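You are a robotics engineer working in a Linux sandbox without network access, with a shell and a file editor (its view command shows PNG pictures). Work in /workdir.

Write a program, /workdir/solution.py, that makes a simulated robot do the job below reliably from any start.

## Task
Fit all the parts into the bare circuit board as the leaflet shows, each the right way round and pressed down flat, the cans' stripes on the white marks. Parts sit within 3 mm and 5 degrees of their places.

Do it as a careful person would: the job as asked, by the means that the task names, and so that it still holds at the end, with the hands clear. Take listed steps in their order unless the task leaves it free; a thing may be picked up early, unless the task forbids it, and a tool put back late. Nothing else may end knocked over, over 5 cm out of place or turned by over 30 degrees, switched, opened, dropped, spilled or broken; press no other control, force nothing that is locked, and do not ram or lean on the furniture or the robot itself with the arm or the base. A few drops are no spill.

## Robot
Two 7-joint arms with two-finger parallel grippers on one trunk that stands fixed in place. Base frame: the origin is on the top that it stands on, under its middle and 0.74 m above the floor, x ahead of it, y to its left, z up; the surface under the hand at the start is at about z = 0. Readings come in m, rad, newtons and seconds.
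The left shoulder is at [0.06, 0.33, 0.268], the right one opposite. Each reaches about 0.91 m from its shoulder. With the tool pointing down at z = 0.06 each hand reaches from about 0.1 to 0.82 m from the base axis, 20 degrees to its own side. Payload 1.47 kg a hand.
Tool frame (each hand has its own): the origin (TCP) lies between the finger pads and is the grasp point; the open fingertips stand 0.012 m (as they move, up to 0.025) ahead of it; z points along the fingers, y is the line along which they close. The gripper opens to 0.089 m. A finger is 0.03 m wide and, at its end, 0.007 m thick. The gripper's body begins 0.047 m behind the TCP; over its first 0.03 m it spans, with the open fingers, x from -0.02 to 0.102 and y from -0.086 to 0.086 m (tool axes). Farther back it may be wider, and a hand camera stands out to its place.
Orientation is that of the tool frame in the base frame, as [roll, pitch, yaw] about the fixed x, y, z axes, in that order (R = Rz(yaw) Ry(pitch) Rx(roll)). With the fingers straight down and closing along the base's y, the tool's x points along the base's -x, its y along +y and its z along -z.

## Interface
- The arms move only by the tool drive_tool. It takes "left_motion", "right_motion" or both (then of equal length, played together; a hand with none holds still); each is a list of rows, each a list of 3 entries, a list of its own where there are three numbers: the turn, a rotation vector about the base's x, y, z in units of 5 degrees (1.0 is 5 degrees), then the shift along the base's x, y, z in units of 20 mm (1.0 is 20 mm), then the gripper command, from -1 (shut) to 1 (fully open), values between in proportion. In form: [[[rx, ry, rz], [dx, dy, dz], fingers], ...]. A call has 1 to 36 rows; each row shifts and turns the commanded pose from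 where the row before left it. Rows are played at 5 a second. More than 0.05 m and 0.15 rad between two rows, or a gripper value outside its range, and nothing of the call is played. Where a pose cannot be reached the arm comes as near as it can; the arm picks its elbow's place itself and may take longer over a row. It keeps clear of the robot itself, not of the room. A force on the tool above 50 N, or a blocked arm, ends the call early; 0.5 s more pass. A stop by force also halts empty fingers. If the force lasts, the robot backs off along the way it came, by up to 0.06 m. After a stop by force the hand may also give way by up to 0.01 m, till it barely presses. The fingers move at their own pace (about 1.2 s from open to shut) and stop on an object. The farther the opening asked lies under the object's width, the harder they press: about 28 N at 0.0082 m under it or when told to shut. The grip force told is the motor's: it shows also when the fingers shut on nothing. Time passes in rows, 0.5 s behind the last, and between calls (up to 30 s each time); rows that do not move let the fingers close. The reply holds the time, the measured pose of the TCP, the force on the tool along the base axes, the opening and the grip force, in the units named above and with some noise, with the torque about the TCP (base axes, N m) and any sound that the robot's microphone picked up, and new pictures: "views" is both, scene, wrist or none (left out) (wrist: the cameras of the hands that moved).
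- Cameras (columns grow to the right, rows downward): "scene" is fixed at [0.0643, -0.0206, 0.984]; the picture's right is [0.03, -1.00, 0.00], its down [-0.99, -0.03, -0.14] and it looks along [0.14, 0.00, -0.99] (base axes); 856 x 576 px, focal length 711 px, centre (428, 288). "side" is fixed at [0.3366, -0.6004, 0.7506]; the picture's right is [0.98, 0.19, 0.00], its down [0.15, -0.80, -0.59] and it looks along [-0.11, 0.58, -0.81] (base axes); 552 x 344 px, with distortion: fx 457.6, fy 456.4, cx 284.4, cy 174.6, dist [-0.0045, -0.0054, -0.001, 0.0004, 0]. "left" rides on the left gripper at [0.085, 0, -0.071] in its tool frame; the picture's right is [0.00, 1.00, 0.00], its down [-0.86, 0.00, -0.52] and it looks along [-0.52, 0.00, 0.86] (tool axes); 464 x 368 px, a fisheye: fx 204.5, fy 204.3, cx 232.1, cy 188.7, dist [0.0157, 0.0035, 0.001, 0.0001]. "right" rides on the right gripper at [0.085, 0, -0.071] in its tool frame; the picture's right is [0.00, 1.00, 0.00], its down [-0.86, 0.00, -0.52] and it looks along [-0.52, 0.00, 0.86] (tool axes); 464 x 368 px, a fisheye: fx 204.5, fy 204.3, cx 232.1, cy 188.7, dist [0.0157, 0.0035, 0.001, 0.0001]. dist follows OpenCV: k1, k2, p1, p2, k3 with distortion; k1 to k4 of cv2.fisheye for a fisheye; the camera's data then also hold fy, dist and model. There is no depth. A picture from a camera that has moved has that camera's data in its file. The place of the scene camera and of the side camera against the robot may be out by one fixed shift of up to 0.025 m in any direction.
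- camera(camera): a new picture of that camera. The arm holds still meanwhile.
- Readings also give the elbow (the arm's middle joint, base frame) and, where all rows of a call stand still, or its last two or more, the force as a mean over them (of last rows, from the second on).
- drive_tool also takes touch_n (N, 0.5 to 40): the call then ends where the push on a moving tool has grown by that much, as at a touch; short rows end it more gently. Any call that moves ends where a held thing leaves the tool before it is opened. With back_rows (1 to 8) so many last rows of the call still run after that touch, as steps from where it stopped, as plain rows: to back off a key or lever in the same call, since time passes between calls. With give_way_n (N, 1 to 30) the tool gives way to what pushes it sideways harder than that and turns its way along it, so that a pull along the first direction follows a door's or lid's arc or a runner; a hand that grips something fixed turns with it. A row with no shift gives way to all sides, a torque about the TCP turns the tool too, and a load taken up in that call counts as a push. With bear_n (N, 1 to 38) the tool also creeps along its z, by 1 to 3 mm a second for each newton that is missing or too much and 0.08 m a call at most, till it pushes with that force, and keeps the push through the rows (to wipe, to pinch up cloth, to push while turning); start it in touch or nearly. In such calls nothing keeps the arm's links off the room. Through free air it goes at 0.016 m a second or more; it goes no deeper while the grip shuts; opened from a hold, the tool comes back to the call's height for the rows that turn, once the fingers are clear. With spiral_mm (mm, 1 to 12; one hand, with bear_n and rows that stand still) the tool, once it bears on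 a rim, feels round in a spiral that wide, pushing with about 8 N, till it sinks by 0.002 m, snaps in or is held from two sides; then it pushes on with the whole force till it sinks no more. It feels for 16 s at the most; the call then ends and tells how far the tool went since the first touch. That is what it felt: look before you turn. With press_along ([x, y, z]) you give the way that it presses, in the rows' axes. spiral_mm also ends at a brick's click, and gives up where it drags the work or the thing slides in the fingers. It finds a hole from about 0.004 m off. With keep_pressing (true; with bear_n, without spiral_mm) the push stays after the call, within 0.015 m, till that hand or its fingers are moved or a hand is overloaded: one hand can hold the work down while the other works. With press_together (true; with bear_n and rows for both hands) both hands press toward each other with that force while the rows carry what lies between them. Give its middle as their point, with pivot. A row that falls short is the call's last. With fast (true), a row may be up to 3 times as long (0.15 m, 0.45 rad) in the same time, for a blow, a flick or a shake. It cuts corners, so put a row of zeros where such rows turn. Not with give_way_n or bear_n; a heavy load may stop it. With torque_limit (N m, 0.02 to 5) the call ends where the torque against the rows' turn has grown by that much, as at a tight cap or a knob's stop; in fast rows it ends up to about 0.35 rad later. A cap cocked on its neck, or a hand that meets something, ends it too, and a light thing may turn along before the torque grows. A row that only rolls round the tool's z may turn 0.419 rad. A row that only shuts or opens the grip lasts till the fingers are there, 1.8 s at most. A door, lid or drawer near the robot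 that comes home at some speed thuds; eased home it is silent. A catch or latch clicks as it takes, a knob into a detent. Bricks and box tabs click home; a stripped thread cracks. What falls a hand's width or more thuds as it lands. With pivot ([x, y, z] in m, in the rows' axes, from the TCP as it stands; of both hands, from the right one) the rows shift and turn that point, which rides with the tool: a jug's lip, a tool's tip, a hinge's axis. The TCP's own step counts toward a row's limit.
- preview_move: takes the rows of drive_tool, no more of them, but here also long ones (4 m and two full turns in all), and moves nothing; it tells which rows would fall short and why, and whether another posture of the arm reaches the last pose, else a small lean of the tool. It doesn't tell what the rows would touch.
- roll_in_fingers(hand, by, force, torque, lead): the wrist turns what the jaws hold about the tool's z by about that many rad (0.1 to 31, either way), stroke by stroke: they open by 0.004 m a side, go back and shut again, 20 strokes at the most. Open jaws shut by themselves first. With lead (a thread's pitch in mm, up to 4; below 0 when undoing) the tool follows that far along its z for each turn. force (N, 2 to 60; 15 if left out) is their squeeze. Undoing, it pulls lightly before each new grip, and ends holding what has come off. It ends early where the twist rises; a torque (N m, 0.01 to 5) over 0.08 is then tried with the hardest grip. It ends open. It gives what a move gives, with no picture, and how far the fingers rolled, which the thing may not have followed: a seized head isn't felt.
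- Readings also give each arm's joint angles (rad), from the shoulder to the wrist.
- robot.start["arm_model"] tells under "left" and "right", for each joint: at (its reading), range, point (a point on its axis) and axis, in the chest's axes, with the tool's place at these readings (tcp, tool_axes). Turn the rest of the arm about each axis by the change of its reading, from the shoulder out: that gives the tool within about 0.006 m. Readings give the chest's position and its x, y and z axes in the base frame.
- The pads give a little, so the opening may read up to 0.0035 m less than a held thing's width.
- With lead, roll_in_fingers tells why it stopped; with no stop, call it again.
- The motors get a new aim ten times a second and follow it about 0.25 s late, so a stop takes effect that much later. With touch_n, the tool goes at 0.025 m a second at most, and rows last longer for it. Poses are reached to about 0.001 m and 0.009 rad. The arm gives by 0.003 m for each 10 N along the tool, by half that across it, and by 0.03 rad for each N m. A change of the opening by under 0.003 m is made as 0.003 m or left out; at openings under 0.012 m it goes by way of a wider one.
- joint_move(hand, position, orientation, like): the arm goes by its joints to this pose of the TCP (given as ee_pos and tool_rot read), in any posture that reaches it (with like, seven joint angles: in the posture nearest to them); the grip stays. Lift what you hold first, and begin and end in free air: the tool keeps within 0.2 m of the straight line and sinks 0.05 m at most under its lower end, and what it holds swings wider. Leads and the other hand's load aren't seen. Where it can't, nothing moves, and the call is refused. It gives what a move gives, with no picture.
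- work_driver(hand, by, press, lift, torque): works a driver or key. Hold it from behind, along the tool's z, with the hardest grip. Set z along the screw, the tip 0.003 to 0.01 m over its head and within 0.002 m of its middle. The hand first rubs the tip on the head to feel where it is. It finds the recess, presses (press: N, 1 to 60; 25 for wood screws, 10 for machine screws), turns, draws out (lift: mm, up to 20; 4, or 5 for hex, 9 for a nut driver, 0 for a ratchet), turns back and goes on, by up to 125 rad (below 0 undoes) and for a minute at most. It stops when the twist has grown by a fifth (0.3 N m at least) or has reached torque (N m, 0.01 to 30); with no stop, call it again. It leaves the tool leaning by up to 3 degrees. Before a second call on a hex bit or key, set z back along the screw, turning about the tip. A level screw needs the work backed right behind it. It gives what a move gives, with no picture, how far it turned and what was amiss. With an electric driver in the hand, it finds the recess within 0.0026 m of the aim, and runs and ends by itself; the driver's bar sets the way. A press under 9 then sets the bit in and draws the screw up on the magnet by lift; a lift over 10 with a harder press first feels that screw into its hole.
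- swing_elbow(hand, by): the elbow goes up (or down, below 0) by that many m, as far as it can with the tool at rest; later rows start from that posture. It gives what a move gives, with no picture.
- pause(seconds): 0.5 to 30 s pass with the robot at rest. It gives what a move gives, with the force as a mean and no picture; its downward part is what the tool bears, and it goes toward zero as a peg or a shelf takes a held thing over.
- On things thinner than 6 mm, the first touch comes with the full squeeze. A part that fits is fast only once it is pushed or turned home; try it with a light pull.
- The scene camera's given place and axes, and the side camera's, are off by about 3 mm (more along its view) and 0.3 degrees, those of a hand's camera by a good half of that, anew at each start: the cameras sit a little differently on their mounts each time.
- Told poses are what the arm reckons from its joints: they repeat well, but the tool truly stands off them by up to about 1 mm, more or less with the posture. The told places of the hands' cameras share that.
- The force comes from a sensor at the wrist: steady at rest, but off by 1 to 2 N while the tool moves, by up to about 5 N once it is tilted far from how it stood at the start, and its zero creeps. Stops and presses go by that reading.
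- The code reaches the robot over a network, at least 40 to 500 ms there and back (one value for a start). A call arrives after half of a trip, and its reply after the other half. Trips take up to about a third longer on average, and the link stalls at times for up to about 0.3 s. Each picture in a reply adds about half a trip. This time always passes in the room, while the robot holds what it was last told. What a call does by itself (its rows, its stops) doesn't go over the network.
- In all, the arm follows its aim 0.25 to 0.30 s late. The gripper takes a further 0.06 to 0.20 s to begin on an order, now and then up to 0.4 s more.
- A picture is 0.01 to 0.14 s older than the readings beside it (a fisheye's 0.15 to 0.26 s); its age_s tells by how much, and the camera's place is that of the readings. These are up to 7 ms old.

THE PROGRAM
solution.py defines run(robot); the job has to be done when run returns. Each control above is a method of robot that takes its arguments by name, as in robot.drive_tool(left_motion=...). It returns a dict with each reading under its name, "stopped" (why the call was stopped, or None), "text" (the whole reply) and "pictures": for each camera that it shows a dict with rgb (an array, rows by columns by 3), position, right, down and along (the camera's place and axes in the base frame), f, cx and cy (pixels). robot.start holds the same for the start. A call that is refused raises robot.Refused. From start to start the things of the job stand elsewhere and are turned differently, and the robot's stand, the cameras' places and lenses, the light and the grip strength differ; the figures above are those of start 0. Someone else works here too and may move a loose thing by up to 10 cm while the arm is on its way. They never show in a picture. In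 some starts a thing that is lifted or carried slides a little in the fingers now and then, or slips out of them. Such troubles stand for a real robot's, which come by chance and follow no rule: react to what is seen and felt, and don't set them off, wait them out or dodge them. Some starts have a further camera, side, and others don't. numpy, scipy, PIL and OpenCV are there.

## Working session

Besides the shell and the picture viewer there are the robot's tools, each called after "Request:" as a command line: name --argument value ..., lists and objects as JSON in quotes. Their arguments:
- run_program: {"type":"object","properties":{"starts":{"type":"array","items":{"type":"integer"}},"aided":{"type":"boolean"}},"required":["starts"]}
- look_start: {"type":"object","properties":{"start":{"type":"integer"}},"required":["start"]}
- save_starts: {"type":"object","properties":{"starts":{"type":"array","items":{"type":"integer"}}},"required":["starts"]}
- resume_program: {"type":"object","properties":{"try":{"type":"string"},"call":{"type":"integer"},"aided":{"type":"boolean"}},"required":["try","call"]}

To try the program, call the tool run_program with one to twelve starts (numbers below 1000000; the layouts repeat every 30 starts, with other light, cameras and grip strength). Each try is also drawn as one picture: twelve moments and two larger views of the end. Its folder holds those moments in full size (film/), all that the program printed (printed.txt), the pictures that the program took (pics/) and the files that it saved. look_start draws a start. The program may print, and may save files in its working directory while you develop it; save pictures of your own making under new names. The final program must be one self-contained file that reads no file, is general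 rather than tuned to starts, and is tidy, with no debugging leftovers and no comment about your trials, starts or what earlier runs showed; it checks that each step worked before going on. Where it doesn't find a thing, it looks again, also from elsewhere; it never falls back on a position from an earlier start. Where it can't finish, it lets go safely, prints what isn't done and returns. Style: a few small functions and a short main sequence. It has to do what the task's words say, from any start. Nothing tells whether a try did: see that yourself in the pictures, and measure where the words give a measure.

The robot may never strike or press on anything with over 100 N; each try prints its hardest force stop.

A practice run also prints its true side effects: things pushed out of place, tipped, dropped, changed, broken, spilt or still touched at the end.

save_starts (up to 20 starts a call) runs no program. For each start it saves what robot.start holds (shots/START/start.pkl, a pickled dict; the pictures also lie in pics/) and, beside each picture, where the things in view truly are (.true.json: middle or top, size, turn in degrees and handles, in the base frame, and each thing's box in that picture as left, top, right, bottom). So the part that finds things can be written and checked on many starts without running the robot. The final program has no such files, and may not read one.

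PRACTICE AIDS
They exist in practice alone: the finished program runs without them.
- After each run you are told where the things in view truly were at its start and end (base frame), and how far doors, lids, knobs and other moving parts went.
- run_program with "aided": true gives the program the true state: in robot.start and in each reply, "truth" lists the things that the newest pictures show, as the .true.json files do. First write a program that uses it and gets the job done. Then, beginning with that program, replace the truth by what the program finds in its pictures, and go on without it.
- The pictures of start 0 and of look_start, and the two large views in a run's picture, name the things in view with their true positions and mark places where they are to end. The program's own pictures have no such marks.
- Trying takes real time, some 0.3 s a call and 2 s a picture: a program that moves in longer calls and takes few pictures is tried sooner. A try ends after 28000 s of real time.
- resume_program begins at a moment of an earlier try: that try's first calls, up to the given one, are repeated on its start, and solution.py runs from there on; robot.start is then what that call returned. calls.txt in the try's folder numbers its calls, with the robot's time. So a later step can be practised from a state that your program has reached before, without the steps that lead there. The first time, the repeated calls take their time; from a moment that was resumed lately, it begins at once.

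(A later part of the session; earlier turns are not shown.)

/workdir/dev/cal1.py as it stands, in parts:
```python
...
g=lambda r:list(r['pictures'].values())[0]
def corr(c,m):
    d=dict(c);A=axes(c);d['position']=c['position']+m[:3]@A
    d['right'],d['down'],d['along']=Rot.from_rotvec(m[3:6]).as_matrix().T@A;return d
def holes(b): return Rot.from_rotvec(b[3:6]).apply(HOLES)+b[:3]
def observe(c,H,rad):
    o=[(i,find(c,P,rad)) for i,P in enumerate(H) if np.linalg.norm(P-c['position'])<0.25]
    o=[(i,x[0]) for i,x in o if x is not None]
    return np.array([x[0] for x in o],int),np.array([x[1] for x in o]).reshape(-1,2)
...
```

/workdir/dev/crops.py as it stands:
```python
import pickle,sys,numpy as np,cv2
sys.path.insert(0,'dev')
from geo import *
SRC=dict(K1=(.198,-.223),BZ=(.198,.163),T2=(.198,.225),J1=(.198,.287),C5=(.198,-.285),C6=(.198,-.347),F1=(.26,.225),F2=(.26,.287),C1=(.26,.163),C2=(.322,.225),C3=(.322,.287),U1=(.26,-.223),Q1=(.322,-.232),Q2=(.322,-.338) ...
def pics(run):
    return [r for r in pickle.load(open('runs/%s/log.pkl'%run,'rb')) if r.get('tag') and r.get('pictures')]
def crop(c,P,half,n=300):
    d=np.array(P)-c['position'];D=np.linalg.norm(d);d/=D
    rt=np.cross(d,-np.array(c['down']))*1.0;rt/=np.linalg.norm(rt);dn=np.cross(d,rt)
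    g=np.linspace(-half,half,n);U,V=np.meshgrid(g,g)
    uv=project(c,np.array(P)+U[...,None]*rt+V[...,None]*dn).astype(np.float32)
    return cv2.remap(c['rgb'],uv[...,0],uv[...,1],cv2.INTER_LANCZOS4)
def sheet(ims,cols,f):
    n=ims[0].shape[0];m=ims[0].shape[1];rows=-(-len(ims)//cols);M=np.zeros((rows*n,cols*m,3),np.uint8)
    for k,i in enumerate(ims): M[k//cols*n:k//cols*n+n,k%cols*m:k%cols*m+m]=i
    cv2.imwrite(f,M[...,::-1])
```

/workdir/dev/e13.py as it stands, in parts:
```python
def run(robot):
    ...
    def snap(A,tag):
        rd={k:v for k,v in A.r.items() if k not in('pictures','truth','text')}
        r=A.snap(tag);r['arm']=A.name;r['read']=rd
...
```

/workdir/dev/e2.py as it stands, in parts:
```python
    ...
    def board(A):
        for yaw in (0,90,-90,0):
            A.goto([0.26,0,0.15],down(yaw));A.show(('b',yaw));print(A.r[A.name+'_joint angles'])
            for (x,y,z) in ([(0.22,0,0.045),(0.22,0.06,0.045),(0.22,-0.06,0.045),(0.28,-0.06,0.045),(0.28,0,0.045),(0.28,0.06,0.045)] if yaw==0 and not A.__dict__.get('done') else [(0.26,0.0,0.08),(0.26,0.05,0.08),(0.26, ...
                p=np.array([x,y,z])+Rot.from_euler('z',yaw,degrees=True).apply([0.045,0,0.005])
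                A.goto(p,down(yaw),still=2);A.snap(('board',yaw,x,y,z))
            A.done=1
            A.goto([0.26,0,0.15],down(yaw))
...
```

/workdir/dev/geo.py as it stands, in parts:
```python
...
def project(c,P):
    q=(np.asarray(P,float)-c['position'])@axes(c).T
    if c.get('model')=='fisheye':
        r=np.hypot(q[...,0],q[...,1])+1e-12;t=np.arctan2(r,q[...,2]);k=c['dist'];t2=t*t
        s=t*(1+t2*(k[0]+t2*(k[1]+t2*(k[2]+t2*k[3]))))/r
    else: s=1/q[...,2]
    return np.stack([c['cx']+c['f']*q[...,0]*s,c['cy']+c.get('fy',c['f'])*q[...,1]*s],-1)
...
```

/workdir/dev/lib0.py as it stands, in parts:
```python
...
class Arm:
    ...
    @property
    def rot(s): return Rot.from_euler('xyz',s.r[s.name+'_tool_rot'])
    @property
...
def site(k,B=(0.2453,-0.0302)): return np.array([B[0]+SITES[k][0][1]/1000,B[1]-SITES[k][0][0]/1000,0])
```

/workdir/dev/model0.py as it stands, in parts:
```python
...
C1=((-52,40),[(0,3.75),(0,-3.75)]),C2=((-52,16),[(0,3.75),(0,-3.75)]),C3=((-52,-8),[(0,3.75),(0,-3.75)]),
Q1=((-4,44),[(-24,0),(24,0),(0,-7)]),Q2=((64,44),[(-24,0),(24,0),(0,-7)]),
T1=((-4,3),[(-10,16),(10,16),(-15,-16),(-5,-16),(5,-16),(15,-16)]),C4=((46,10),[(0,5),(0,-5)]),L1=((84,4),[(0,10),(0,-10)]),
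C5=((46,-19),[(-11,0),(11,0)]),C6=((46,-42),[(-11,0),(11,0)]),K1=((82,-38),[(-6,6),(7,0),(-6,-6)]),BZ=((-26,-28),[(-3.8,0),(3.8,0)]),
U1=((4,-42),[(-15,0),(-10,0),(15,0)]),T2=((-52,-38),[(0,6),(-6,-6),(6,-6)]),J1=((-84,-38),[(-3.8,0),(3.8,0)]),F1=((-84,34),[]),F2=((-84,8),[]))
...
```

Request:
run_program --starts '[6,9,5]' --aided true

```text
start 6: the program ran to its end; ended at 116 s after 130 calls; force stops 0; side effects: none; picture: runs/017_start6/film.png
truly, at the start (base frame, m): round buzzer middle [0.198, 0.163, 0.016], turned -90.0 degrees; blue relay middle [0.198, -0.223, 0.019], turned -90.0 degrees; green terminal connector middle [0.198, 0.287, 0.02], turned -90.0 degrees; small transformer middle [0.198, 0.225, 0.02], turned -90.0 degrees; red film capacitor middle [0.198, -0.285, 0.021], turned -90.0 degrees; red film capacitor middle [0.198, -0.347, 0.021], turned -90.0 degrees; orange blade fuse middle [0.26, 0.287, 0.017], turned -90.0 degrees; orange blade fuse middle [0.26, 0.225, 0.017], turned -90.0 degrees; black can capacitor middle [0.322, 0.287, 0.024], turned -90.0 degrees; black can capacitor middle [0.322, 0.225, 0.024], turned -90.0 degrees; black can capacitor middle [0.26, 0.163, 0.024], turned -90.0 degrees; green control card middle [0.259, -0.223, 0.025], turned -90.0 degrees; heat sink middle [0.323, -0.232, 0.03], turned -90.0 degrees; heat sink middle [0.323, -0.338, 0.03], turned -90.0 degrees; copper ring inductor middle [0.26, -0.291, 0.03], turned -90.0 degrees; brown can capacitor middle [0.26, -0.347, 0.031], turned -90.0 degrees
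truly, at the end (base frame, m): round buzzer middle [0.198, 0.163, 0.016], turned -90.0 degrees; blue relay middle [0.198, -0.223, 0.019], turned -90.0 degrees; green terminal connector middle [0.198, 0.287, 0.02], turned -90.0 degrees; small transformer middle [0.198, 0.225, 0.02], turned -90.0 degrees; red film capacitor middle [0.198, -0.285, 0.021], turned -90.0 degrees; red film capacitor middle [0.198, -0.347, 0.021], turned -90.0 degrees; orange blade fuse middle [0.26, 0.287, 0.017], turned -90.0 degrees; orange blade fuse middle [0.26, 0.225, 0.017], turned -90.0 degrees; black can capacitor middle [0.322, 0.287, 0.024], turned -90.0 degrees; black can capacitor middle [0.322, 0.225, 0.024], turned -90.0 degrees; black can capacitor middle [0.26, 0.163, 0.024], turned -90.0 degrees; green control card middle [0.259, -0.223, 0.025], turned -90.0 degrees; heat sink middle [0.323, -0.232, 0.03], turned -90.0 degrees; heat sink middle [0.323, -0.338, 0.03], turned -90.0 degrees; copper ring inductor middle [0.26, -0.291, 0.03], turned -90.0 degrees; brown can capacitor middle [0.26, -0.347, 0.031], turned -90.0 degrees

start 9: the program ran to its end; ended at 115 s after 130 calls; force stops 0; side effects: none; picture: runs/017_start9/film.png
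truly, at the start (base frame, m): round buzzer middle [0.198, 0.163, 0.016], turned -90.0 degrees; blue relay middle [0.198, -0.223, 0.019], turned -90.0 degrees; green terminal connector middle [0.198, 0.287, 0.02], turned -90.0 degrees; small transformer middle [0.198, 0.225, 0.02], turned -90.0 degrees; red film capacitor middle [0.198, -0.285, 0.021], turned -90.0 degrees; red film capacitor middle [0.198, -0.347, 0.021], turned -90.0 degrees; orange blade fuse middle [0.26, 0.287, 0.017], turned -90.0 degrees; orange blade fuse middle [0.26, 0.225, 0.017], turned -90.0 degrees; black can capacitor middle [0.322, 0.287, 0.024], turned -90.0 degrees; black can capacitor middle [0.322, 0.225, 0.024], turned -90.0 degrees; black can capacitor middle [0.26, 0.163, 0.024], turned -90.0 degrees; green control card middle [0.259, -0.223, 0.025], turned -90.0 degrees; heat sink middle [0.323, -0.232, 0.03], turned -90.0 degrees; heat sink middle [0.323, -0.338, 0.03], turned -90.0 degrees; copper ring inductor middle [0.26, -0.291, 0.03], turned -90.0 degrees; brown can capacitor middle [0.26, -0.347, 0.031], turned -90.0 degrees
truly, at the end (base frame, m): round buzzer middle [0.198, 0.163, 0.016], turned -90.0 degrees; blue relay middle [0.198, -0.223, 0.019], turned -90.0 degrees; green terminal connector middle [0.198, 0.287, 0.02], turned -90.0 degrees; small transformer middle [0.198, 0.225, 0.02], turned -90.0 degrees; red film capacitor middle [0.198, -0.285, 0.021], turned -90.0 degrees; red film capacitor middle [0.198, -0.347, 0.021], turned -90.0 degrees; orange blade fuse middle [0.26, 0.287, 0.017], turned -90.0 degrees; orange blade fuse middle [0.26, 0.225, 0.017], turned -90.0 degrees; black can capacitor middle [0.322, 0.287, 0.024], turned -90.0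 degrees; black can capacitor middle [0.322, 0.225, 0.024], turned -90.0 degrees; black can capacitor middle [0.26, 0.163, 0.024], turned -90.0 degrees; green control card middle [0.259, -0.223, 0.025], turned -90.0 degrees; heat sink middle [0.323, -0.232, 0.03], turned -90.0 degrees; heat sink middle [0.323, -0.338, 0.03], turned -90.0 degrees; copper ring inductor middle [0.26, -0.291, 0.03], turned -90.0 degrees; brown can capacitor middle [0.26, -0.347, 0.031], turned -90.0 degrees

start 5: the program ran to its end; ended at 118 s after 130 calls; force stops 0; side effects: none; picture: runs/017_start5/film.png
truly, at the start (base frame, m): round buzzer middle [0.198, 0.163, 0.016], turned -90.0 degrees; blue relay middle [0.198, -0.223, 0.019], turned -90.0 degrees; green terminal connector middle [0.198, 0.287, 0.02], turned -90.0 degrees; small transformer middle [0.198, 0.225, 0.02], turned -90.0 degrees; red film capacitor middle [0.198, -0.285, 0.021], turned -90.0 degrees; red film capacitor middle [0.198, -0.347, 0.021], turned -90.0 degrees; orange blade fuse middle [0.26, 0.287, 0.017], turned -90.0 degrees; orange blade fuse middle [0.26, 0.225, 0.017], turned -90.0 degrees; black can capacitor middle [0.322, 0.287, 0.024], turned -90.0 degrees; black can capacitor middle [0.322, 0.225, 0.024], turned -90.0 degrees; black can capacitor middle [0.26, 0.163, 0.024], turned -90.0 degrees; green control card middle [0.259, -0.223, 0.025], turned -90.0 degrees; heat sink middle [0.323, -0.232, 0.03], turned -90.0 degrees; heat sink middle [0.323, -0.338, 0.03], turned -90.0 degrees; copper ring inductor middle [0.26, -0.291, 0.03], turned -90.0 degrees; brown can capacitor middle [0.26, -0.347, 0.031], turned -90.0 degrees
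truly, at the end (base frame, m): round buzzer middle [0.198, 0.163, 0.016], turned -90.0 degrees; blue relay middle [0.198, -0.223, 0.019], turned -90.0 degrees; green terminal connector middle [0.198, 0.287, 0.02], turned -90.0 degrees; small transformer middle [0.198, 0.225, 0.02], turned -90.0 degrees; red film capacitor middle [0.198, -0.285, 0.021], turned -90.0 degrees; red film capacitor middle [0.198, -0.347, 0.021], turned -90.0 degrees; orange blade fuse middle [0.26, 0.287, 0.017], turned -90.0 degrees; orange blade fuse middle [0.26, 0.225, 0.017], turned -90.0 degrees; black can capacitor middle [0.322, 0.287, 0.024], turned -90.0 degrees; black can capacitor middle [0.322, 0.225, 0.024], turned -90.0 degrees; black can capacitor middle [0.26, 0.163, 0.024], turned -90.0 degrees; green control card middle [0.259, -0.223, 0.025], turned -90.0 degrees; heat sink middle [0.323, -0.232, 0.03], turned -90.0 degrees; heat sink middle [0.323, -0.338, 0.03], turned -90.0 degrees; copper ring inductor middle [0.26, -0.291, 0.03], turned -90.0 degrees; brown can capacitor middle [0.26, -0.347, 0.031], turned -90.0 degrees
```

```bash
cd /workdir; cat > dev/cal2.py <<'EOF'
import sys;sys.path.insert(0,'dev')
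from cal1 import *
for st in (6,9,5):
    L=pics('017_start%d'%st)
    for arm in('left','right'):
        V=[g(r) for r in L if r['tag'][0]=='still' and r['arm']==arm]
        x=np.r_[np.zeros(6),0.245,-0.03,0.0198,0,0,0]
        for rad in(0.005,0.0015,0.001):
            O=[observe(corr(c,x[:6]),holes(x[6:]),rad) for c in V]
            f=lambda x:np.concatenate([(project(corr(c,x[:6]),holes(x[6:])[I])-U).ravel() for c,(I,U) in zip(V,O)])
            s=least_squares(f,x,loss='cauchy',f_scale=0.5,x_scale=0.001);x=s.x
        print(st,arm,'mount',x[:3]*1000,np.degrees(x[3:6]),'board',x[6:9]*1000,np.degrees(x[9:]),np.median(np.abs(s.fun)).round(2))
        for t in('now','still'):
            out=[]
            for r in L:
                if r['arm']==arm and r['tag'][0]==t:
                    c=corr(g(r),x[:6]);I,U=observe(c,holes(x[6:]),0.0025)
                    s=least_squares(lambda b:(project(c,holes(b)[I])-U).ravel(),x[6:],loss='cauchy',f_scale=0.2,x_scale=0.001)
                    S=np.array(r['read'][arm+'_ee_pos'])*[1,1,0]-[.245,-.03,0];at=lambda b:Rot.from_rotvec(b[3:6]).apply(S)+b[:3]
                    out.append(np.r_[(at(s.x)-at(x[6:]))*1000,np.degrees(s.x[3:]-x[9:])])
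            out=np.array(out);print('   ',t,'std',out.std(0))
            if st==6 and t=='still': print(np.round(out.T,1))
EOF
python dev/cal2.py
```

```text
6 left mount [-0.87 -0.72  0.37] [-0.16 -0.03  0.02] board [244.3  -29.88  20.41] [ 0.02  0.01 -0.02] 0.12
    now std [0.38 0.53 0.32 0.11 0.12 0.07]
    still std [0.12 0.11 0.25 0.06 0.11 0.03]
[[-0.1  0.1  0.1  0.2 -0.1 -0.   0.  -0.  -0.1  0.1  0.   0.   0.2 -0.3  0.2]
 [-0.1 -0.2 -0.2  0.1  0.2 -0.1 -0.1  0.   0.1 -0.1  0.   0.2  0.1 -0.  -0.1]
 [-0.8 -0.1 -0.1  0.3 -0.   0.3 -0.1 -0.2  0.  -0.1 -0.1 -0.  -0.   0.3  0. ]
 [-0.1  0.   0.1 -0.1  0.1  0.1 -0.   0.1 -0.  -0.  -0.  -0.   0.1 -0.   0. ]
 [ 0.3  0.1  0.   0.1 -0.1 -0.2  0.1  0.1 -0.1 -0.1 -0.1  0.   0.  -0.   0. ]
 [ 0.   0.  -0.   0.1 -0.   0.   0.   0.   0.  -0.  -0.  -0.   0.   0.  -0. ]]
6 right mount [-1.14 -1.52 -1.04] [-0.09  0.19 -0.01] board [245.15 -28.33  19.47] [ 0.04  0.01 -0.01] 0.11
    now std [0.44 0.66 0.26 0.12 0.16 0.13]
    still std [0.11 0.14 0.11 0.06 0.09 0.03]
[[-0.   0.1 -0.  -0.1 -0.   0.1  0.   0.2  0.1 -0.2  0.   0.1 -0.1 -0.2 -0. ]
 [-0.  -0.4  0.1 -0.2  0.1  0.1  0.1 -0.1 -0.1 -0.1 -0.   0.1  0.1 -0.2  0.1]
 [ 0.  -0.1 -0.   0.1 -0.1  0.2  0.  -0.2 -0.3 -0.1 -0.  -0.   0.   0.  -0.1]
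 [ 0.1 -0.  -0.   0.1 -0.   0.1 -0.1 -0.  -0.1 -0.1 -0.   0.   0.   0.  -0. ]
 [ 0.   0.   0.1 -0.   0.1 -0.1  0.1  0.2 -0.1 -0.  -0.1  0.   0.1  0.1 -0. ]
 [ 0.1 -0.  -0.  -0.  -0.   0.  -0.  -0.  -0.  -0.   0.   0.   0.   0.  -0. ]]
9 left mount [ 0.65 -2.02  1.46] [-0.18 -0.07 -0.06] board [245.96 -29.53  19.55] [ 0.03 -0.18  0.01] 0.11
    now std [0.48 0.72 0.42 0.11 0.19 0.09]
    still std [0.08 0.13 0.14 0.07 0.11 0.03]
9 right mount [ 1.55  1.24 -0.53] [-0.23  0.01 -0.13] board [245.99 -30.15  19.56] [-0.03 -0.08 -0.02] 0.1
    now std [0.58 0.91 0.28 0.07 0.13 0.17]
    still std [0.08 0.11 0.18 0.05 0.11 0.03]
5 left mount [-0.47  0.24  1.04] [-0.1   0.04  0.04] board [245.05 -30.95  19.7 ] [-0.12 -0.    0.04] 0.13
    now std [0.41 0.39 0.36 0.09 0.17 0.06]
    still std [0.13 0.17 0.21 0.07 0.14 0.02]
5 right mount [ 0.82  0.61 -1.93] [-0.07  0.08  0.06] board [244.87 -28.99  19.19] [-0.11  0.    0.  ] 0.09
    now std [0.34 0.63 0.52 0.11 0.13 0.07]
    still std [0.08 0.12 0.21 0.04 0.15 0.03]
```

```bash
cd /workdir
mkdir -p src; cat > src/a_kit.py <<'EOF'
"""Fit the parts into the circuit board in the leaflet's order, guided by the hand cameras.

Lengths are in metres, except in the drawings of the kit, which are in millimetres. A part's
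frame has x to its right, y to its back and z up, from the middle of its pins on its underside;
the board's frame has the same axes, from the middle of its top.
"""
import itertools
from collections import namedtuple

import cv2
import numpy as np
from scipy.ndimage import gaussian_filter
from scipy.optimize import least_squares
from scipy.spatial.transform import Rotation

MM = 0.001
X, Y, Z = np.eye(3)


# ---------------------------------------------------------------- poses

def pose(place=(0, 0, 0), axes=np.eye(3)):
    matrix = np.eye(4)
    matrix[:3, :3], matrix[:3, 3] = axes, place
    return matrix


def turn(axis, degrees):
    return Rotation.from_rotvec(np.radians(degrees) * np.asarray(axis)).as_matrix()


def turn_between(start, end):
    return Rotation.from_matrix(end[:3, :3] @ start[:3, :3].T).as_rotvec()


def nudged(frame, step, about=None):
    """The frame shifted by step[:3] and turned by step[3:] about a point, by default its origin."""
    about = frame[:3, 3] if about is None else about
    axes = Rotation.from_rotvec(step[3:]).as_matrix()
    return pose(about + step[:3] - axes @ about, axes) @ frame


def carried(frame, points):
    return np.asarray(points) @ frame[:3, :3].T + frame[:3, 3]


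def unit(vectors):
    return vectors / np.linalg.norm(vectors, axis=-1, keepdims=True)


inverse = np.linalg.inv


# ---------------------------------------------------------------- the kit

Solid = namedtuple("Solid", "colour normals offsets faces corners")


def prism(colour, outline, low, high, axis=2):
    """A convex solid: an anticlockwise outline drawn out along an axis. Round sides are one face."""
    outline = np.array(outline, float)
    count = len(outline)
    sides = unit((np.roll(outline, -1, 0) - outline) @ [[0, -1], [1, 0]])
    normals = np.vstack([np.c_[sides, np.zeros(count)], -Z, Z])
    offsets = np.r_[(sides * outline).sum(1), -low, high]
    faces = np.r_[np.arange(count) * (count == 4), 4, 5]
    corners = np.array([(*point, height) for point in outline for height in (low, high)])
    return Solid(colour, np.roll(normals, axis + 1, 1), offsets * MM, faces, np.roll(corners, axis + 1, 1) * MM)


def box(colour, x, y, z):
    """A box; each side is given as a range, or as a width about the middle."""
    (x0, x1), (y0, y1) = (side if isinstance(side, tuple) else (-side / 2, side / 2) for side in (x, y))
    return prism(colour, [(x0, y0), (x1, y0), (x1, y1), (x0, y1)], *z)


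def arc(radius, degrees=range(0, 360, 15), middle=(0, 0)):
    return middle + radius * np.c_[np.cos(np.radians(degrees)), np.sin(np.radians(degrees))]


def can(colour, radius, height):
    return [prism(colour, arc(radius), 0, height),
            prism("metal", arc(0.8 * radius), height - 1, height + 0.1),
            prism("metal", arc(radius + 0.2, range(-124, -55, 17)), 0.11 * height, height - 0.3)]


class Kind:
    """A kind of part: its solids, its pins, and how far above its underside the fingertips go."""

    def __init__(self, name, solids, pins, tip, rolls=False, two_way=False):
        self.name, self.solids, self.tip, self.rolls, self.two_way = name, solids, tip * MM, rolls, two_way
        self.pins = np.array([(x, y, 0) for x, y in pins]) * MM
        self.corners = np.vstack([solid.corners for solid in solids])
        self.low, self.high = self.corners.min(0), self.corners.max(0)
        self.size, self.middle = self.high - self.low, (self.high + self.low) / 2
        self.radius = np.linalg.norm(self.corners - self.middle, axis=1).max()


RELAY = Kind("relay", [box("blue", 19, 15.4, (0, 15.5))], [(-6, 6), (7, 0), (-6, -6)], 3)
BUZZER = Kind("buzzer", [prism("black", arc(6), 0, 9.5), prism("metal", arc(1, range(0, 360, 45)), 9, 9.6)],
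              [(-3.8, 0), (3.8, 0)], 2, rolls=True)
SMALL_TRANSFORMER = Kind("small transformer", [
    box("black", 17, 16, (0, 3)), box("blue", 19, 6, (3, 18)), box("yellow", 12.5, 14.5, (4.5, 15))],
    [(0, 6), (-6, -6), (6, -6)], 4)
TERMINAL = Kind("terminal", [box("green", 16, 12, (0, 17))]
                + [prism("metal", arc(2.3, range(0, 360, 30), (x, 0)), 16, 17.1) for x in (-3.8, 3.8)],
                [(-3.8, 0), (3.8, 0)], 4)
FILM = Kind("film capacitor", [box("red", 25.6, 10.4, (0, 19.6))], [(-11, 0), (11, 0)], 5, two_way=True)
FUSE = Kind("fuse", [box("orange", 19, 5, (0, 10)), box("orange", 19, 6, (10, 12.5))],
            [(-4.6, 0), (4.6, 0)], 2, two_way=True)
BLACK_CAN = Kind("black can", can("black", 8, 26), [(0, 3.75), (0, -3.75)], 10, rolls=True)
CARD = Kind("control card", [
    box("green", 40, 1.6, (3.5, 28)), box("black", 34, 4, (0, 3.5)),
    box("black", (-14, 2), (-3.5, -0.8), (12, 20)), box("blue", (7.5, 16.5), (-5, -0.8), (14.5, 23.5))],
    [(-15, 0), (-10, 0), (15, 0)], 16)
HEAT_SINK = Kind("heat sink", [box("metal", 56, (-3.5, -0.5), (0, 38))]
                 + [box("metal", (x - 0.6, x + 0.6), (-0.5, 8.5), (0, 38)) for x in np.linspace(-27.4, 27.4, 11)]
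                 + [box("black", (x - 5, x + 5), (-8, -3.5), (4, 13)) for x in (-17, 0, 17)],
                 [(-24, 0), (24, 0), (0, -7)], 22)
BROWN_CAN = Kind("brown can", can("brown", 12.5, 40), [(0, 5), (0, -5)], 22, rolls=True)
INDUCTOR = Kind("inductor", [box("tan", 16, 26, (0, 2)), prism("copper", arc(17.5, middle=(0, 20)), -7, 7, axis=0)],
                [(0, 10), (0, -10)], 15, two_way=True)
LARGE_TRANSFORMER = Kind("large transformer", [
    box("black", 36, 38, (0, 4)), box("yellow", 42, 15, (2, 42)), box("yellow", 29, 33, (10, 33)),
    box("black", 33, 35, (33, 34.5)), box("metal", 32, 9, (41, 42.1))],
    [(-10, 16), (10, 16), (-15, -16), (-5, -16), (5, -16), (15, -16)], 18)

Site = namedtuple("Site", "name kind x y z")
LEAFLET = [
    Site("K1", RELAY, 82, -38, 0), Site("BZ", BUZZER, -26, -28, 0),
    Site("T2", SMALL_TRANSFORMER, -52, -38, 0), Site("J1", TERMINAL, -84, -38, 0),
    Site("C5", FILM, 46, -19, 0), Site("C6", FILM, 46, -42, 0),
    Site("F1", FUSE, -84, 34, 8), Site("F2", FUSE, -84, 8, 8),
    Site("C1", BLACK_CAN, -52, 40, 0), Site("C2", BLACK_CAN, -52, 16, 0), Site("C3", BLACK_CAN, -52, -8, 0),
    Site("U1", CARD, 4, -42, 0),
    Site("Q1", HEAT_SINK, -4, 44, 0), Site("Q2", HEAT_SINK, 64, 44, 0),
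    Site("C4", BROWN_CAN, 46, 10, 0), Site("L1", INDUCTOR, 84, 4, 0),
    Site("T1", LARGE_TRANSFORMER, -4, 3, 0)]
PIN = 6 * MM
MAT_TOP, BOARD_TOP = 14 * MM, 19.6 * MM


def seat(site):
    """A site's pose on the board."""
    return pose(np.array([site.x, site.y, site.z]) * MM)


def holes(sites):
    return np.vstack([carried(seat(site), site.kind.pins) for site in sites if not site.z])


def cast(solids, frame, origin, rays):
    """For each ray: the face that it meets first (6 numbers a solid, -1 for none) and its distance."""
    local = inverse(frame)
    origin, rays = carried(local, origin), (rays.reshape(-1, 3) @ local[:3, :3].T).astype(np.float32)
    face, depth = np.full(len(rays), -1), np.full(len(rays), np.inf, np.float32)
    for number, solid in enumerate(solids):
        slope = solid.normals.astype(np.float32) @ rays.T + 1e-9
        distance = (solid.offsets - solid.normals @ origin).astype(np.float32)[:, None] / slope
        entries = np.where(slope < 0, distance, 0)
        entry = entries.max(0)
        hit = np.flatnonzero((entry < np.where(slope > 0, distance, np.inf).min(0)) & (entry < depth) & (entry > 0))
        face[hit], depth[hit] = 6 * number + solid.faces[entries[:, hit].argmax(0)], entry[hit]
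    return face, depth
EOF
cat > src/b_view.py <<'EOF'


# ---------------------------------------------------------------- pictures

class View:
    """A picture of a fisheye hand camera; mount corrects the camera's told pose in its own axes."""

    def __init__(self, picture, mount=np.zeros(6)):
        self.rgb, self.dist = picture["rgb"], np.r_[1, picture["dist"]][::-1]
        self.focus, self.centre = np.array([picture["f"], picture["fy"]]), np.array([picture["cx"], picture["cy"]])
        axes = Rotation.from_matrix(np.column_stack([picture["right"], picture["down"], picture["along"]]))
        self.told = pose(picture["position"], axes.as_matrix())
        self.remount(mount)

    def remount(self, mount):
        frame = self.told @ nudged(pose(), mount)
        self.place, self.axes = frame[:3, 3], frame[:3, :3]
        return self

    def pixels(self, points):
        local = (points - self.place) @ self.axes
        aside = np.hypot(local[..., :1], local[..., 1:2]) + 1e-12
        angle = np.arctan2(aside, local[..., 2:])
        return self.centre + self.focus * local[..., :2] * angle * np.polyval(self.dist, angle ** 2) / aside

    def sample(self, points):
        """The colours seen at a grid of points."""
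        return cv2.remap(self.rgb.astype(np.float32), self.pixels(points).astype(np.float32), None, cv2.INTER_CUBIC)

    def covers(self, points, rows=None):
        """Which points lie inside the lens's round picture, and above a given row."""
        pixels = self.pixels(points)
        inside = np.linalg.norm(pixels - self.centre, axis=-1) < 0.47 * self.rgb.shape[1]
        return inside & (pixels[..., 1] > 1) & (pixels[..., 1] < (rows or len(self.rgb) - 2))

    def window(self, middle, radius, step):
        """A square of points that faces the camera, set askew so that no edge runs along its rows."""
        ahead = unit(middle - self.place)
        across = turn(ahead, 27) @ unit(np.cross(ahead, self.axes[:, 1]))
        axes = np.array([across, np.cross(ahead, across)])
        ticks = np.arange(-radius, radius + step, step)
        return middle + np.dstack(np.meshgrid(ticks, ticks)) @ axes, axes


def blur(image, sigma):
    return cv2.GaussianBlur(image.astype(np.float32), (0, 0), sigma)


def edge_equations(kind, frame, view, others):
    """Normal equations for the step of a part's pose that lays its drawn edges on the picture's."""
    step = 0.35 * MM
    middle = carried(frame, kind.middle)
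    points, axes = view.window(middle, kind.radius + 3 * MM, step)
    shape, rays, seen = points.shape[:2], unit(points - view.place), view.sample(points)
    face, depth = (layer.reshape(shape) for layer in cast(kind.solids, frame, view.place, rays))
    hidden = ~view.covers(points)
    for solids, other in others:
        hidden |= cast(solids, other, view.place, rays)[1].reshape(shape) < depth
    drawn = np.zeros_like(seen)
    for number in np.unique(face):
        mask = (face == number) & ~hidden
        shade = blur(seen * mask[..., None], 4) / (blur(mask, 4)[..., None] + 1e-6)
        drawn += blur(face == number, 1.5)[..., None] * shade
    depth = cv2.erode(np.minimum(depth, 9), np.ones((5, 5)))
    use = (depth < 9) & (blur(hidden, 1.5) < 0.02) & (blur(cv2.Laplacian(face.astype(np.float32), -1) != 0, 1) > 0.05)
    slope = np.stack(np.gradient(drawn, step, axis=(1, 0)), -1)[use] @ axes
    ray, ahead, error = rays[use][:, None], np.cross(*axes), (drawn - seen)[use]
    slope -= (slope * ray).sum(-1, keepdims=True) / (ray @ ahead)[..., None] * ahead
    arm = view.place + ray * depth[use][:, None, None] - middle
    weight = 1 / np.sqrt(150 + (error ** 2).mean(-1, keepdims=True)) / 5
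    rows = (np.concatenate([slope, np.cross(arm, slope)], -1) * weight[..., None]).reshape(-1, 6)
    return rows.T @ rows, rows.T @ (error * weight).ravel()


def refine(kind, frame, views, spread, others=(), axes=np.eye(3)):
    """A part's pose fitted to its edges. spread: its doubt along (mm) and about (degrees) the axes."""
    both = np.kron(np.eye(2), axes)
    prior = both @ np.diag(1 / (np.array(spread) * np.repeat([MM, np.radians(1)], 3)) ** 2) @ both.T
    total = np.zeros(6)
    for _ in range(14):
        matrices, sides = zip(*(edge_equations(kind, frame, view, others) for view in views))
        step = 1.3 * np.linalg.solve(sum(matrices) + prior, sum(sides) - prior @ total)
        frame, total = nudged(frame, step, carried(frame, kind.middle)), total + step
        if np.linalg.norm(step[:3]) + np.linalg.norm(step[3:]) * kind.radius < 0.03 * MM:
            break
    return frame
EOF
cat > dev/t.py <<'EOF'
import pickle,sys,glob,time
for f in sorted(glob.glob('/workdir/src/[a-y]_*.py')): exec(compile(open(f).read(),f,'exec'))
np.set_printoptions(precision=2,suppress=True,linewidth=200)
SRC=dict(K1=(.198,-.223),BZ=(.198,.163),T2=(.198,.225),J1=(.198,.287),C5=(.198,-.285),C6=(.198,-.347),F1=(.26,.225),F2=(.26,.287),C1=(.26,.163),C2=(.322,.225),C3=(.322,.287),U1=(.26,-.223),Q1=(.322,-.232),Q2=(.322,-.338),C4=(.26,-.347),L1=(.26,-.291),T1=(.322,.16))
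SITE={s.name:s for s in LEAFLET}
def pics(run): return [r for r in pickle.load(open('/workdir/runs/%s/log.pkl'%run,'rb')) if r.get('tag') and r.get('pictures')]
g=lambda r:list(r['pictures'].values())[0]
def tool(r,arm): return pose(r[arm+'_ee_pos'],Rotation.from_euler('xyz',r[arm+'_tool_rot']).as_matrix())
def sheet(ims,cols,f):
    n=max(i.shape[0] for i in ims);m=max(i.shape[1] for i in ims);rows=-(-len(ims)//cols);M=np.zeros((rows*n,cols*m,3),np.uint8)
    for k,i in enumerate(ims): M[k//cols*n:k//cols*n+i.shape[0],k%cols*m:k%cols*m+i.shape[1]]=i
    cv2.imwrite(f,M[...,::-1])
def overlay(kind,frame,view,n=300,others=(),margin=0.004,text=None,gamma=0.75):
    mid=carried(frame,kind.middle);ahead=unit(mid-view.place);a=unit(np.cross(ahead,view.axes[:,1]));b=np.cross(ahead,a)
    t=np.linspace(-1,1,n)*(kind.radius+margin);P=mid+np.dstack(np.meshgrid(t,t))@np.array([a,b])
    im=(255*(np.clip(view.sample(P),0,255)/255)**gamma).astype(np.uint8);rays=unit(P-view.place)
    for sol,fr,col in [(kind.solids,frame,(0,255,255))]+[(s,f,(255,0,255)) for s,f in others]:
        f=cast(sol,fr,view.place,rays)[0].reshape(n,n);e=np.zeros((n,n),bool);e[1:]|=f[1:]!=f[:-1];e[:,1:]|=f[:,1:]!=f[:,:-1]
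        im[e]=(0.45*im[e]+0.55*np.array(col)).astype(np.uint8)
    if text: im=np.ascontiguousarray(im);cv2.putText(im,text,(3,14),0,0.45,(255,255,0),1)
    return im
EOF
cat > dev/v2.py <<'EOF'
exec(open('dev/t.py').read())
L=pics('016_start4');ims=[]
TIP=dict(T2=9,F1=6,C1=16,T1=30,BZ=4,K1=8,U1=21,Q1=28,L1=24);W=dict(T2=19,F1=19,C1=16,T1=42,BZ=12,K1=19,U1=40,Q1=56,L1=16)
for k in sys.argv[1:]:
    kind=SITE[k].kind
    for r in L:
        if r['tag'][0]==k and abs(r['tag'][1]) in(0,45,90,270):
            H='right' if r['arm']=='left' else 'left';T=tool(r['read'],H);v=View(g(r))
            reach=np.interp(W[k],[0,30,45,60,89],[25,25,23.7,21,12.5])
            down=turn(Y,180);F=T@pose([0,0,(reach+TIP[k])*MM],down.T@turn(Z,-90))
            fing=[([box('black',31,(s*W[k]/2,s*(W[k]/2+14))[::s],(-30,reach)) for s in(1,-1)],T)]
            t=time.time();F2=refine(kind,F,[v],[2,2,2,1,1,1],fing);print(k,r['tag'],(F2[:3,3]-F[:3,3])*1000,round(time.time()-t,2))
            ims.append(overlay(kind,F2,v,400))
sheet(ims,4,'v/a.png')
EOF
python dev/v2.py T2 T1 U1 Q1
```

```text
T2 ('T2', 0) [-0.33 -1.84  0.95] 0.07
T2 ('T2', -45) [ 0.1  -1.43  1.19] 0.09
T2 ('T2', -90) [ 0.29 -1.68  1.03] 0.08
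T2 ('T2', -270) [ 0.04 -2.16  0.96] 0.05
T1 ('T1', 0) [-0.25 -1.   -2.09] 0.35
T1 ('T1', -45) [-0.38 -0.21 -0.91] 0.46
T1 ('T1', -90) [ 0.07 -0.61 -1.11] 0.34
T1 ('T1', -270) [ 0.17 -2.16 -1.04] 0.41
U1 ('U1', 0) [-1.98  2.22 -2.59] 0.19
U1 ('U1', 45) [-0.5   0.02 -2.82] 0.25
U1 ('U1', 90) [-1.55  1.52 -3.24] 0.22
U1 ('U1', 270) [-3.28  3.27 -3.86] 0.18
Q1 ('Q1', 0) [-0.17  1.97 -2.25] 0.56
Q1 ('Q1', 45) [-1.05 -2.87 -1.65] 0.66
Q1 ('Q1', 90) [-0.43 -1.31 -0.16] 0.61
Q1 ('Q1', 270) [-0.73  0.09 -0.74] 0.95
```

View /workdir/v/a.png

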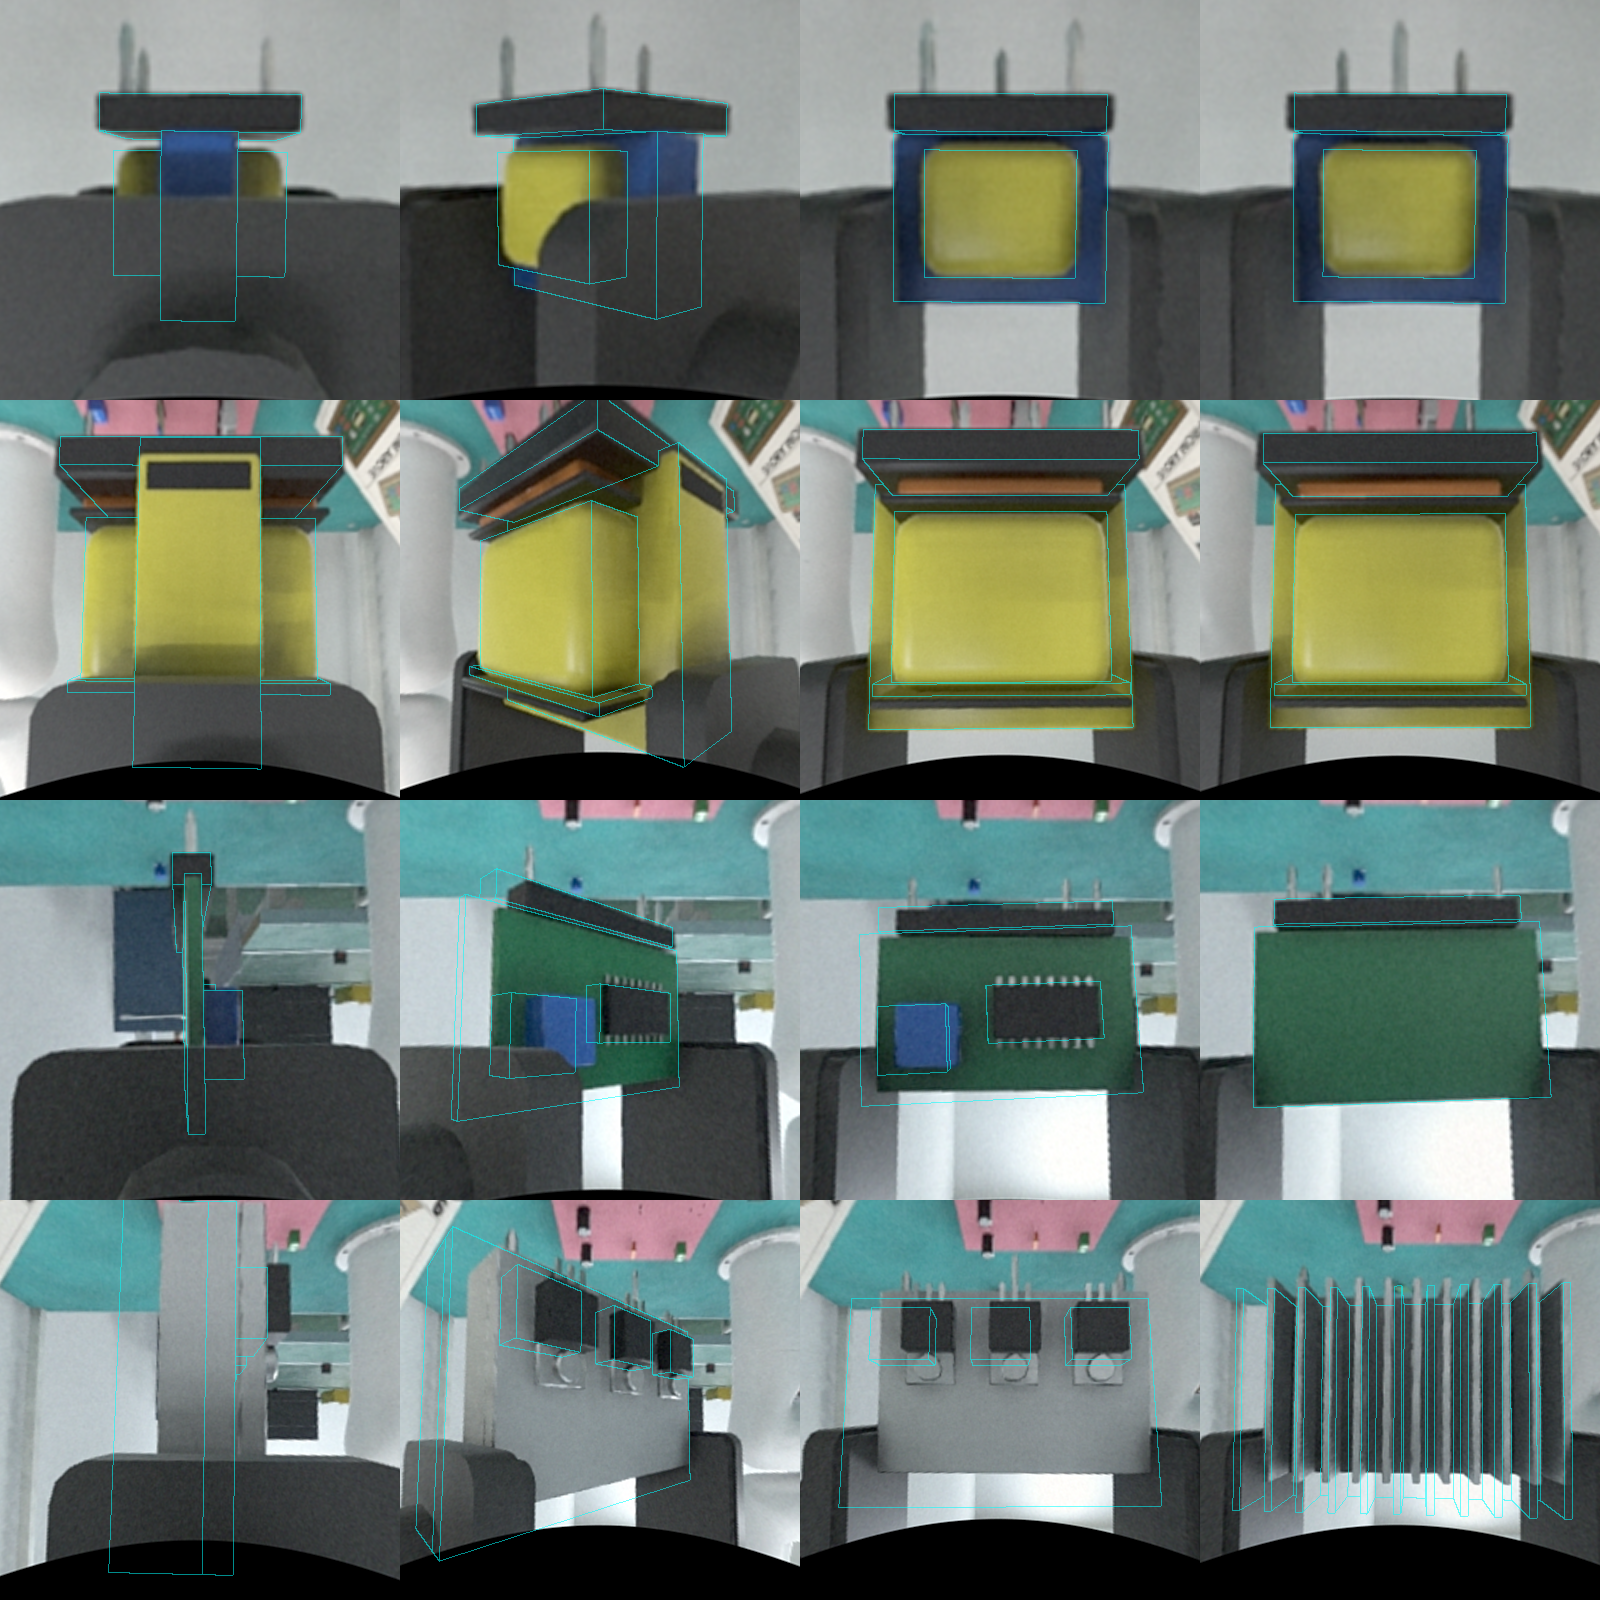

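```bash
cd /workdir; cat > dev/v2.py <<'EOF'
exec(open('dev/t.py').read())
L=pics('016_start4');ims=[]
M=dict(left=np.r_[np.array([0.15,-0.25,0])*MM,np.radians([-0.3,-0.05,0.1])],right=np.r_[np.array([2.5,1.4,-5.2])*MM,np.radians([0.08,-0.16,0.06])])
TIP=dict(T2=9,F1=6,C1=16,T1=30,BZ=4,K1=8,U1=21,Q1=28,L1=24);W=dict(T2=19,F1=19,C1=16,T1=42,BZ=12,K1=19,U1=40,Q1=56,L1=16)
def held(k):
    V=[]
    for r in L:
        if r['tag'][0]==k:
            H='right' if r['arm']=='left' else 'left';T=tool(r['read'],H);v=View(g(r));v.told=inverse(T)@v.told;v.remount(M[r['arm']]);V.append(v)
    reach=np.interp(W[k],[0,30,45,60,89],[25,25,23.7,21,12.5])
    F=pose([0,0,(reach+TIP[k])*MM],turn(Y,180).T@turn(Z,-90))
    fing=[([box('black',31,(s*W[k]/2,s*(W[k]/2+14))[::s],(-30,reach)) for s in(1,-1)],pose())]
    return V,F,fing
if __name__=='__main__':
  for k in sys.argv[1:]:
    kind=SITE[k].kind;V,F,fing=held(k)
    F2=refine(kind,F,V,[2,2,2,1,1,1],fing);print(k,(F2[:3,3]-F[:3,3])*1000,np.degrees(turn_between(F,F2)))
    for i in(0,1,2,4):
        F3=refine(kind,F2,[V[i]],[.5,.5,.5,.1,.1,.1],fing);ims.append(overlay(kind,F3,V[i],400)[::-1,::-1])
  sheet(ims,4,'v/a.png')
EOF
python dev/v2.py U1 Q1 L1 C1
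```

```text
U1 [0.06 0.22 2.26] [ 0.21  1.64 -2.13]
Q1 [0.81 0.1  2.51] [-0.17  0.67  1.99]
L1 [-0.27  1.06  0.93] [-0.04  2.49 -1.67]
C1 [ 0.71  0.03 -0.09] [ 0.1   1.5  -0.23]
```

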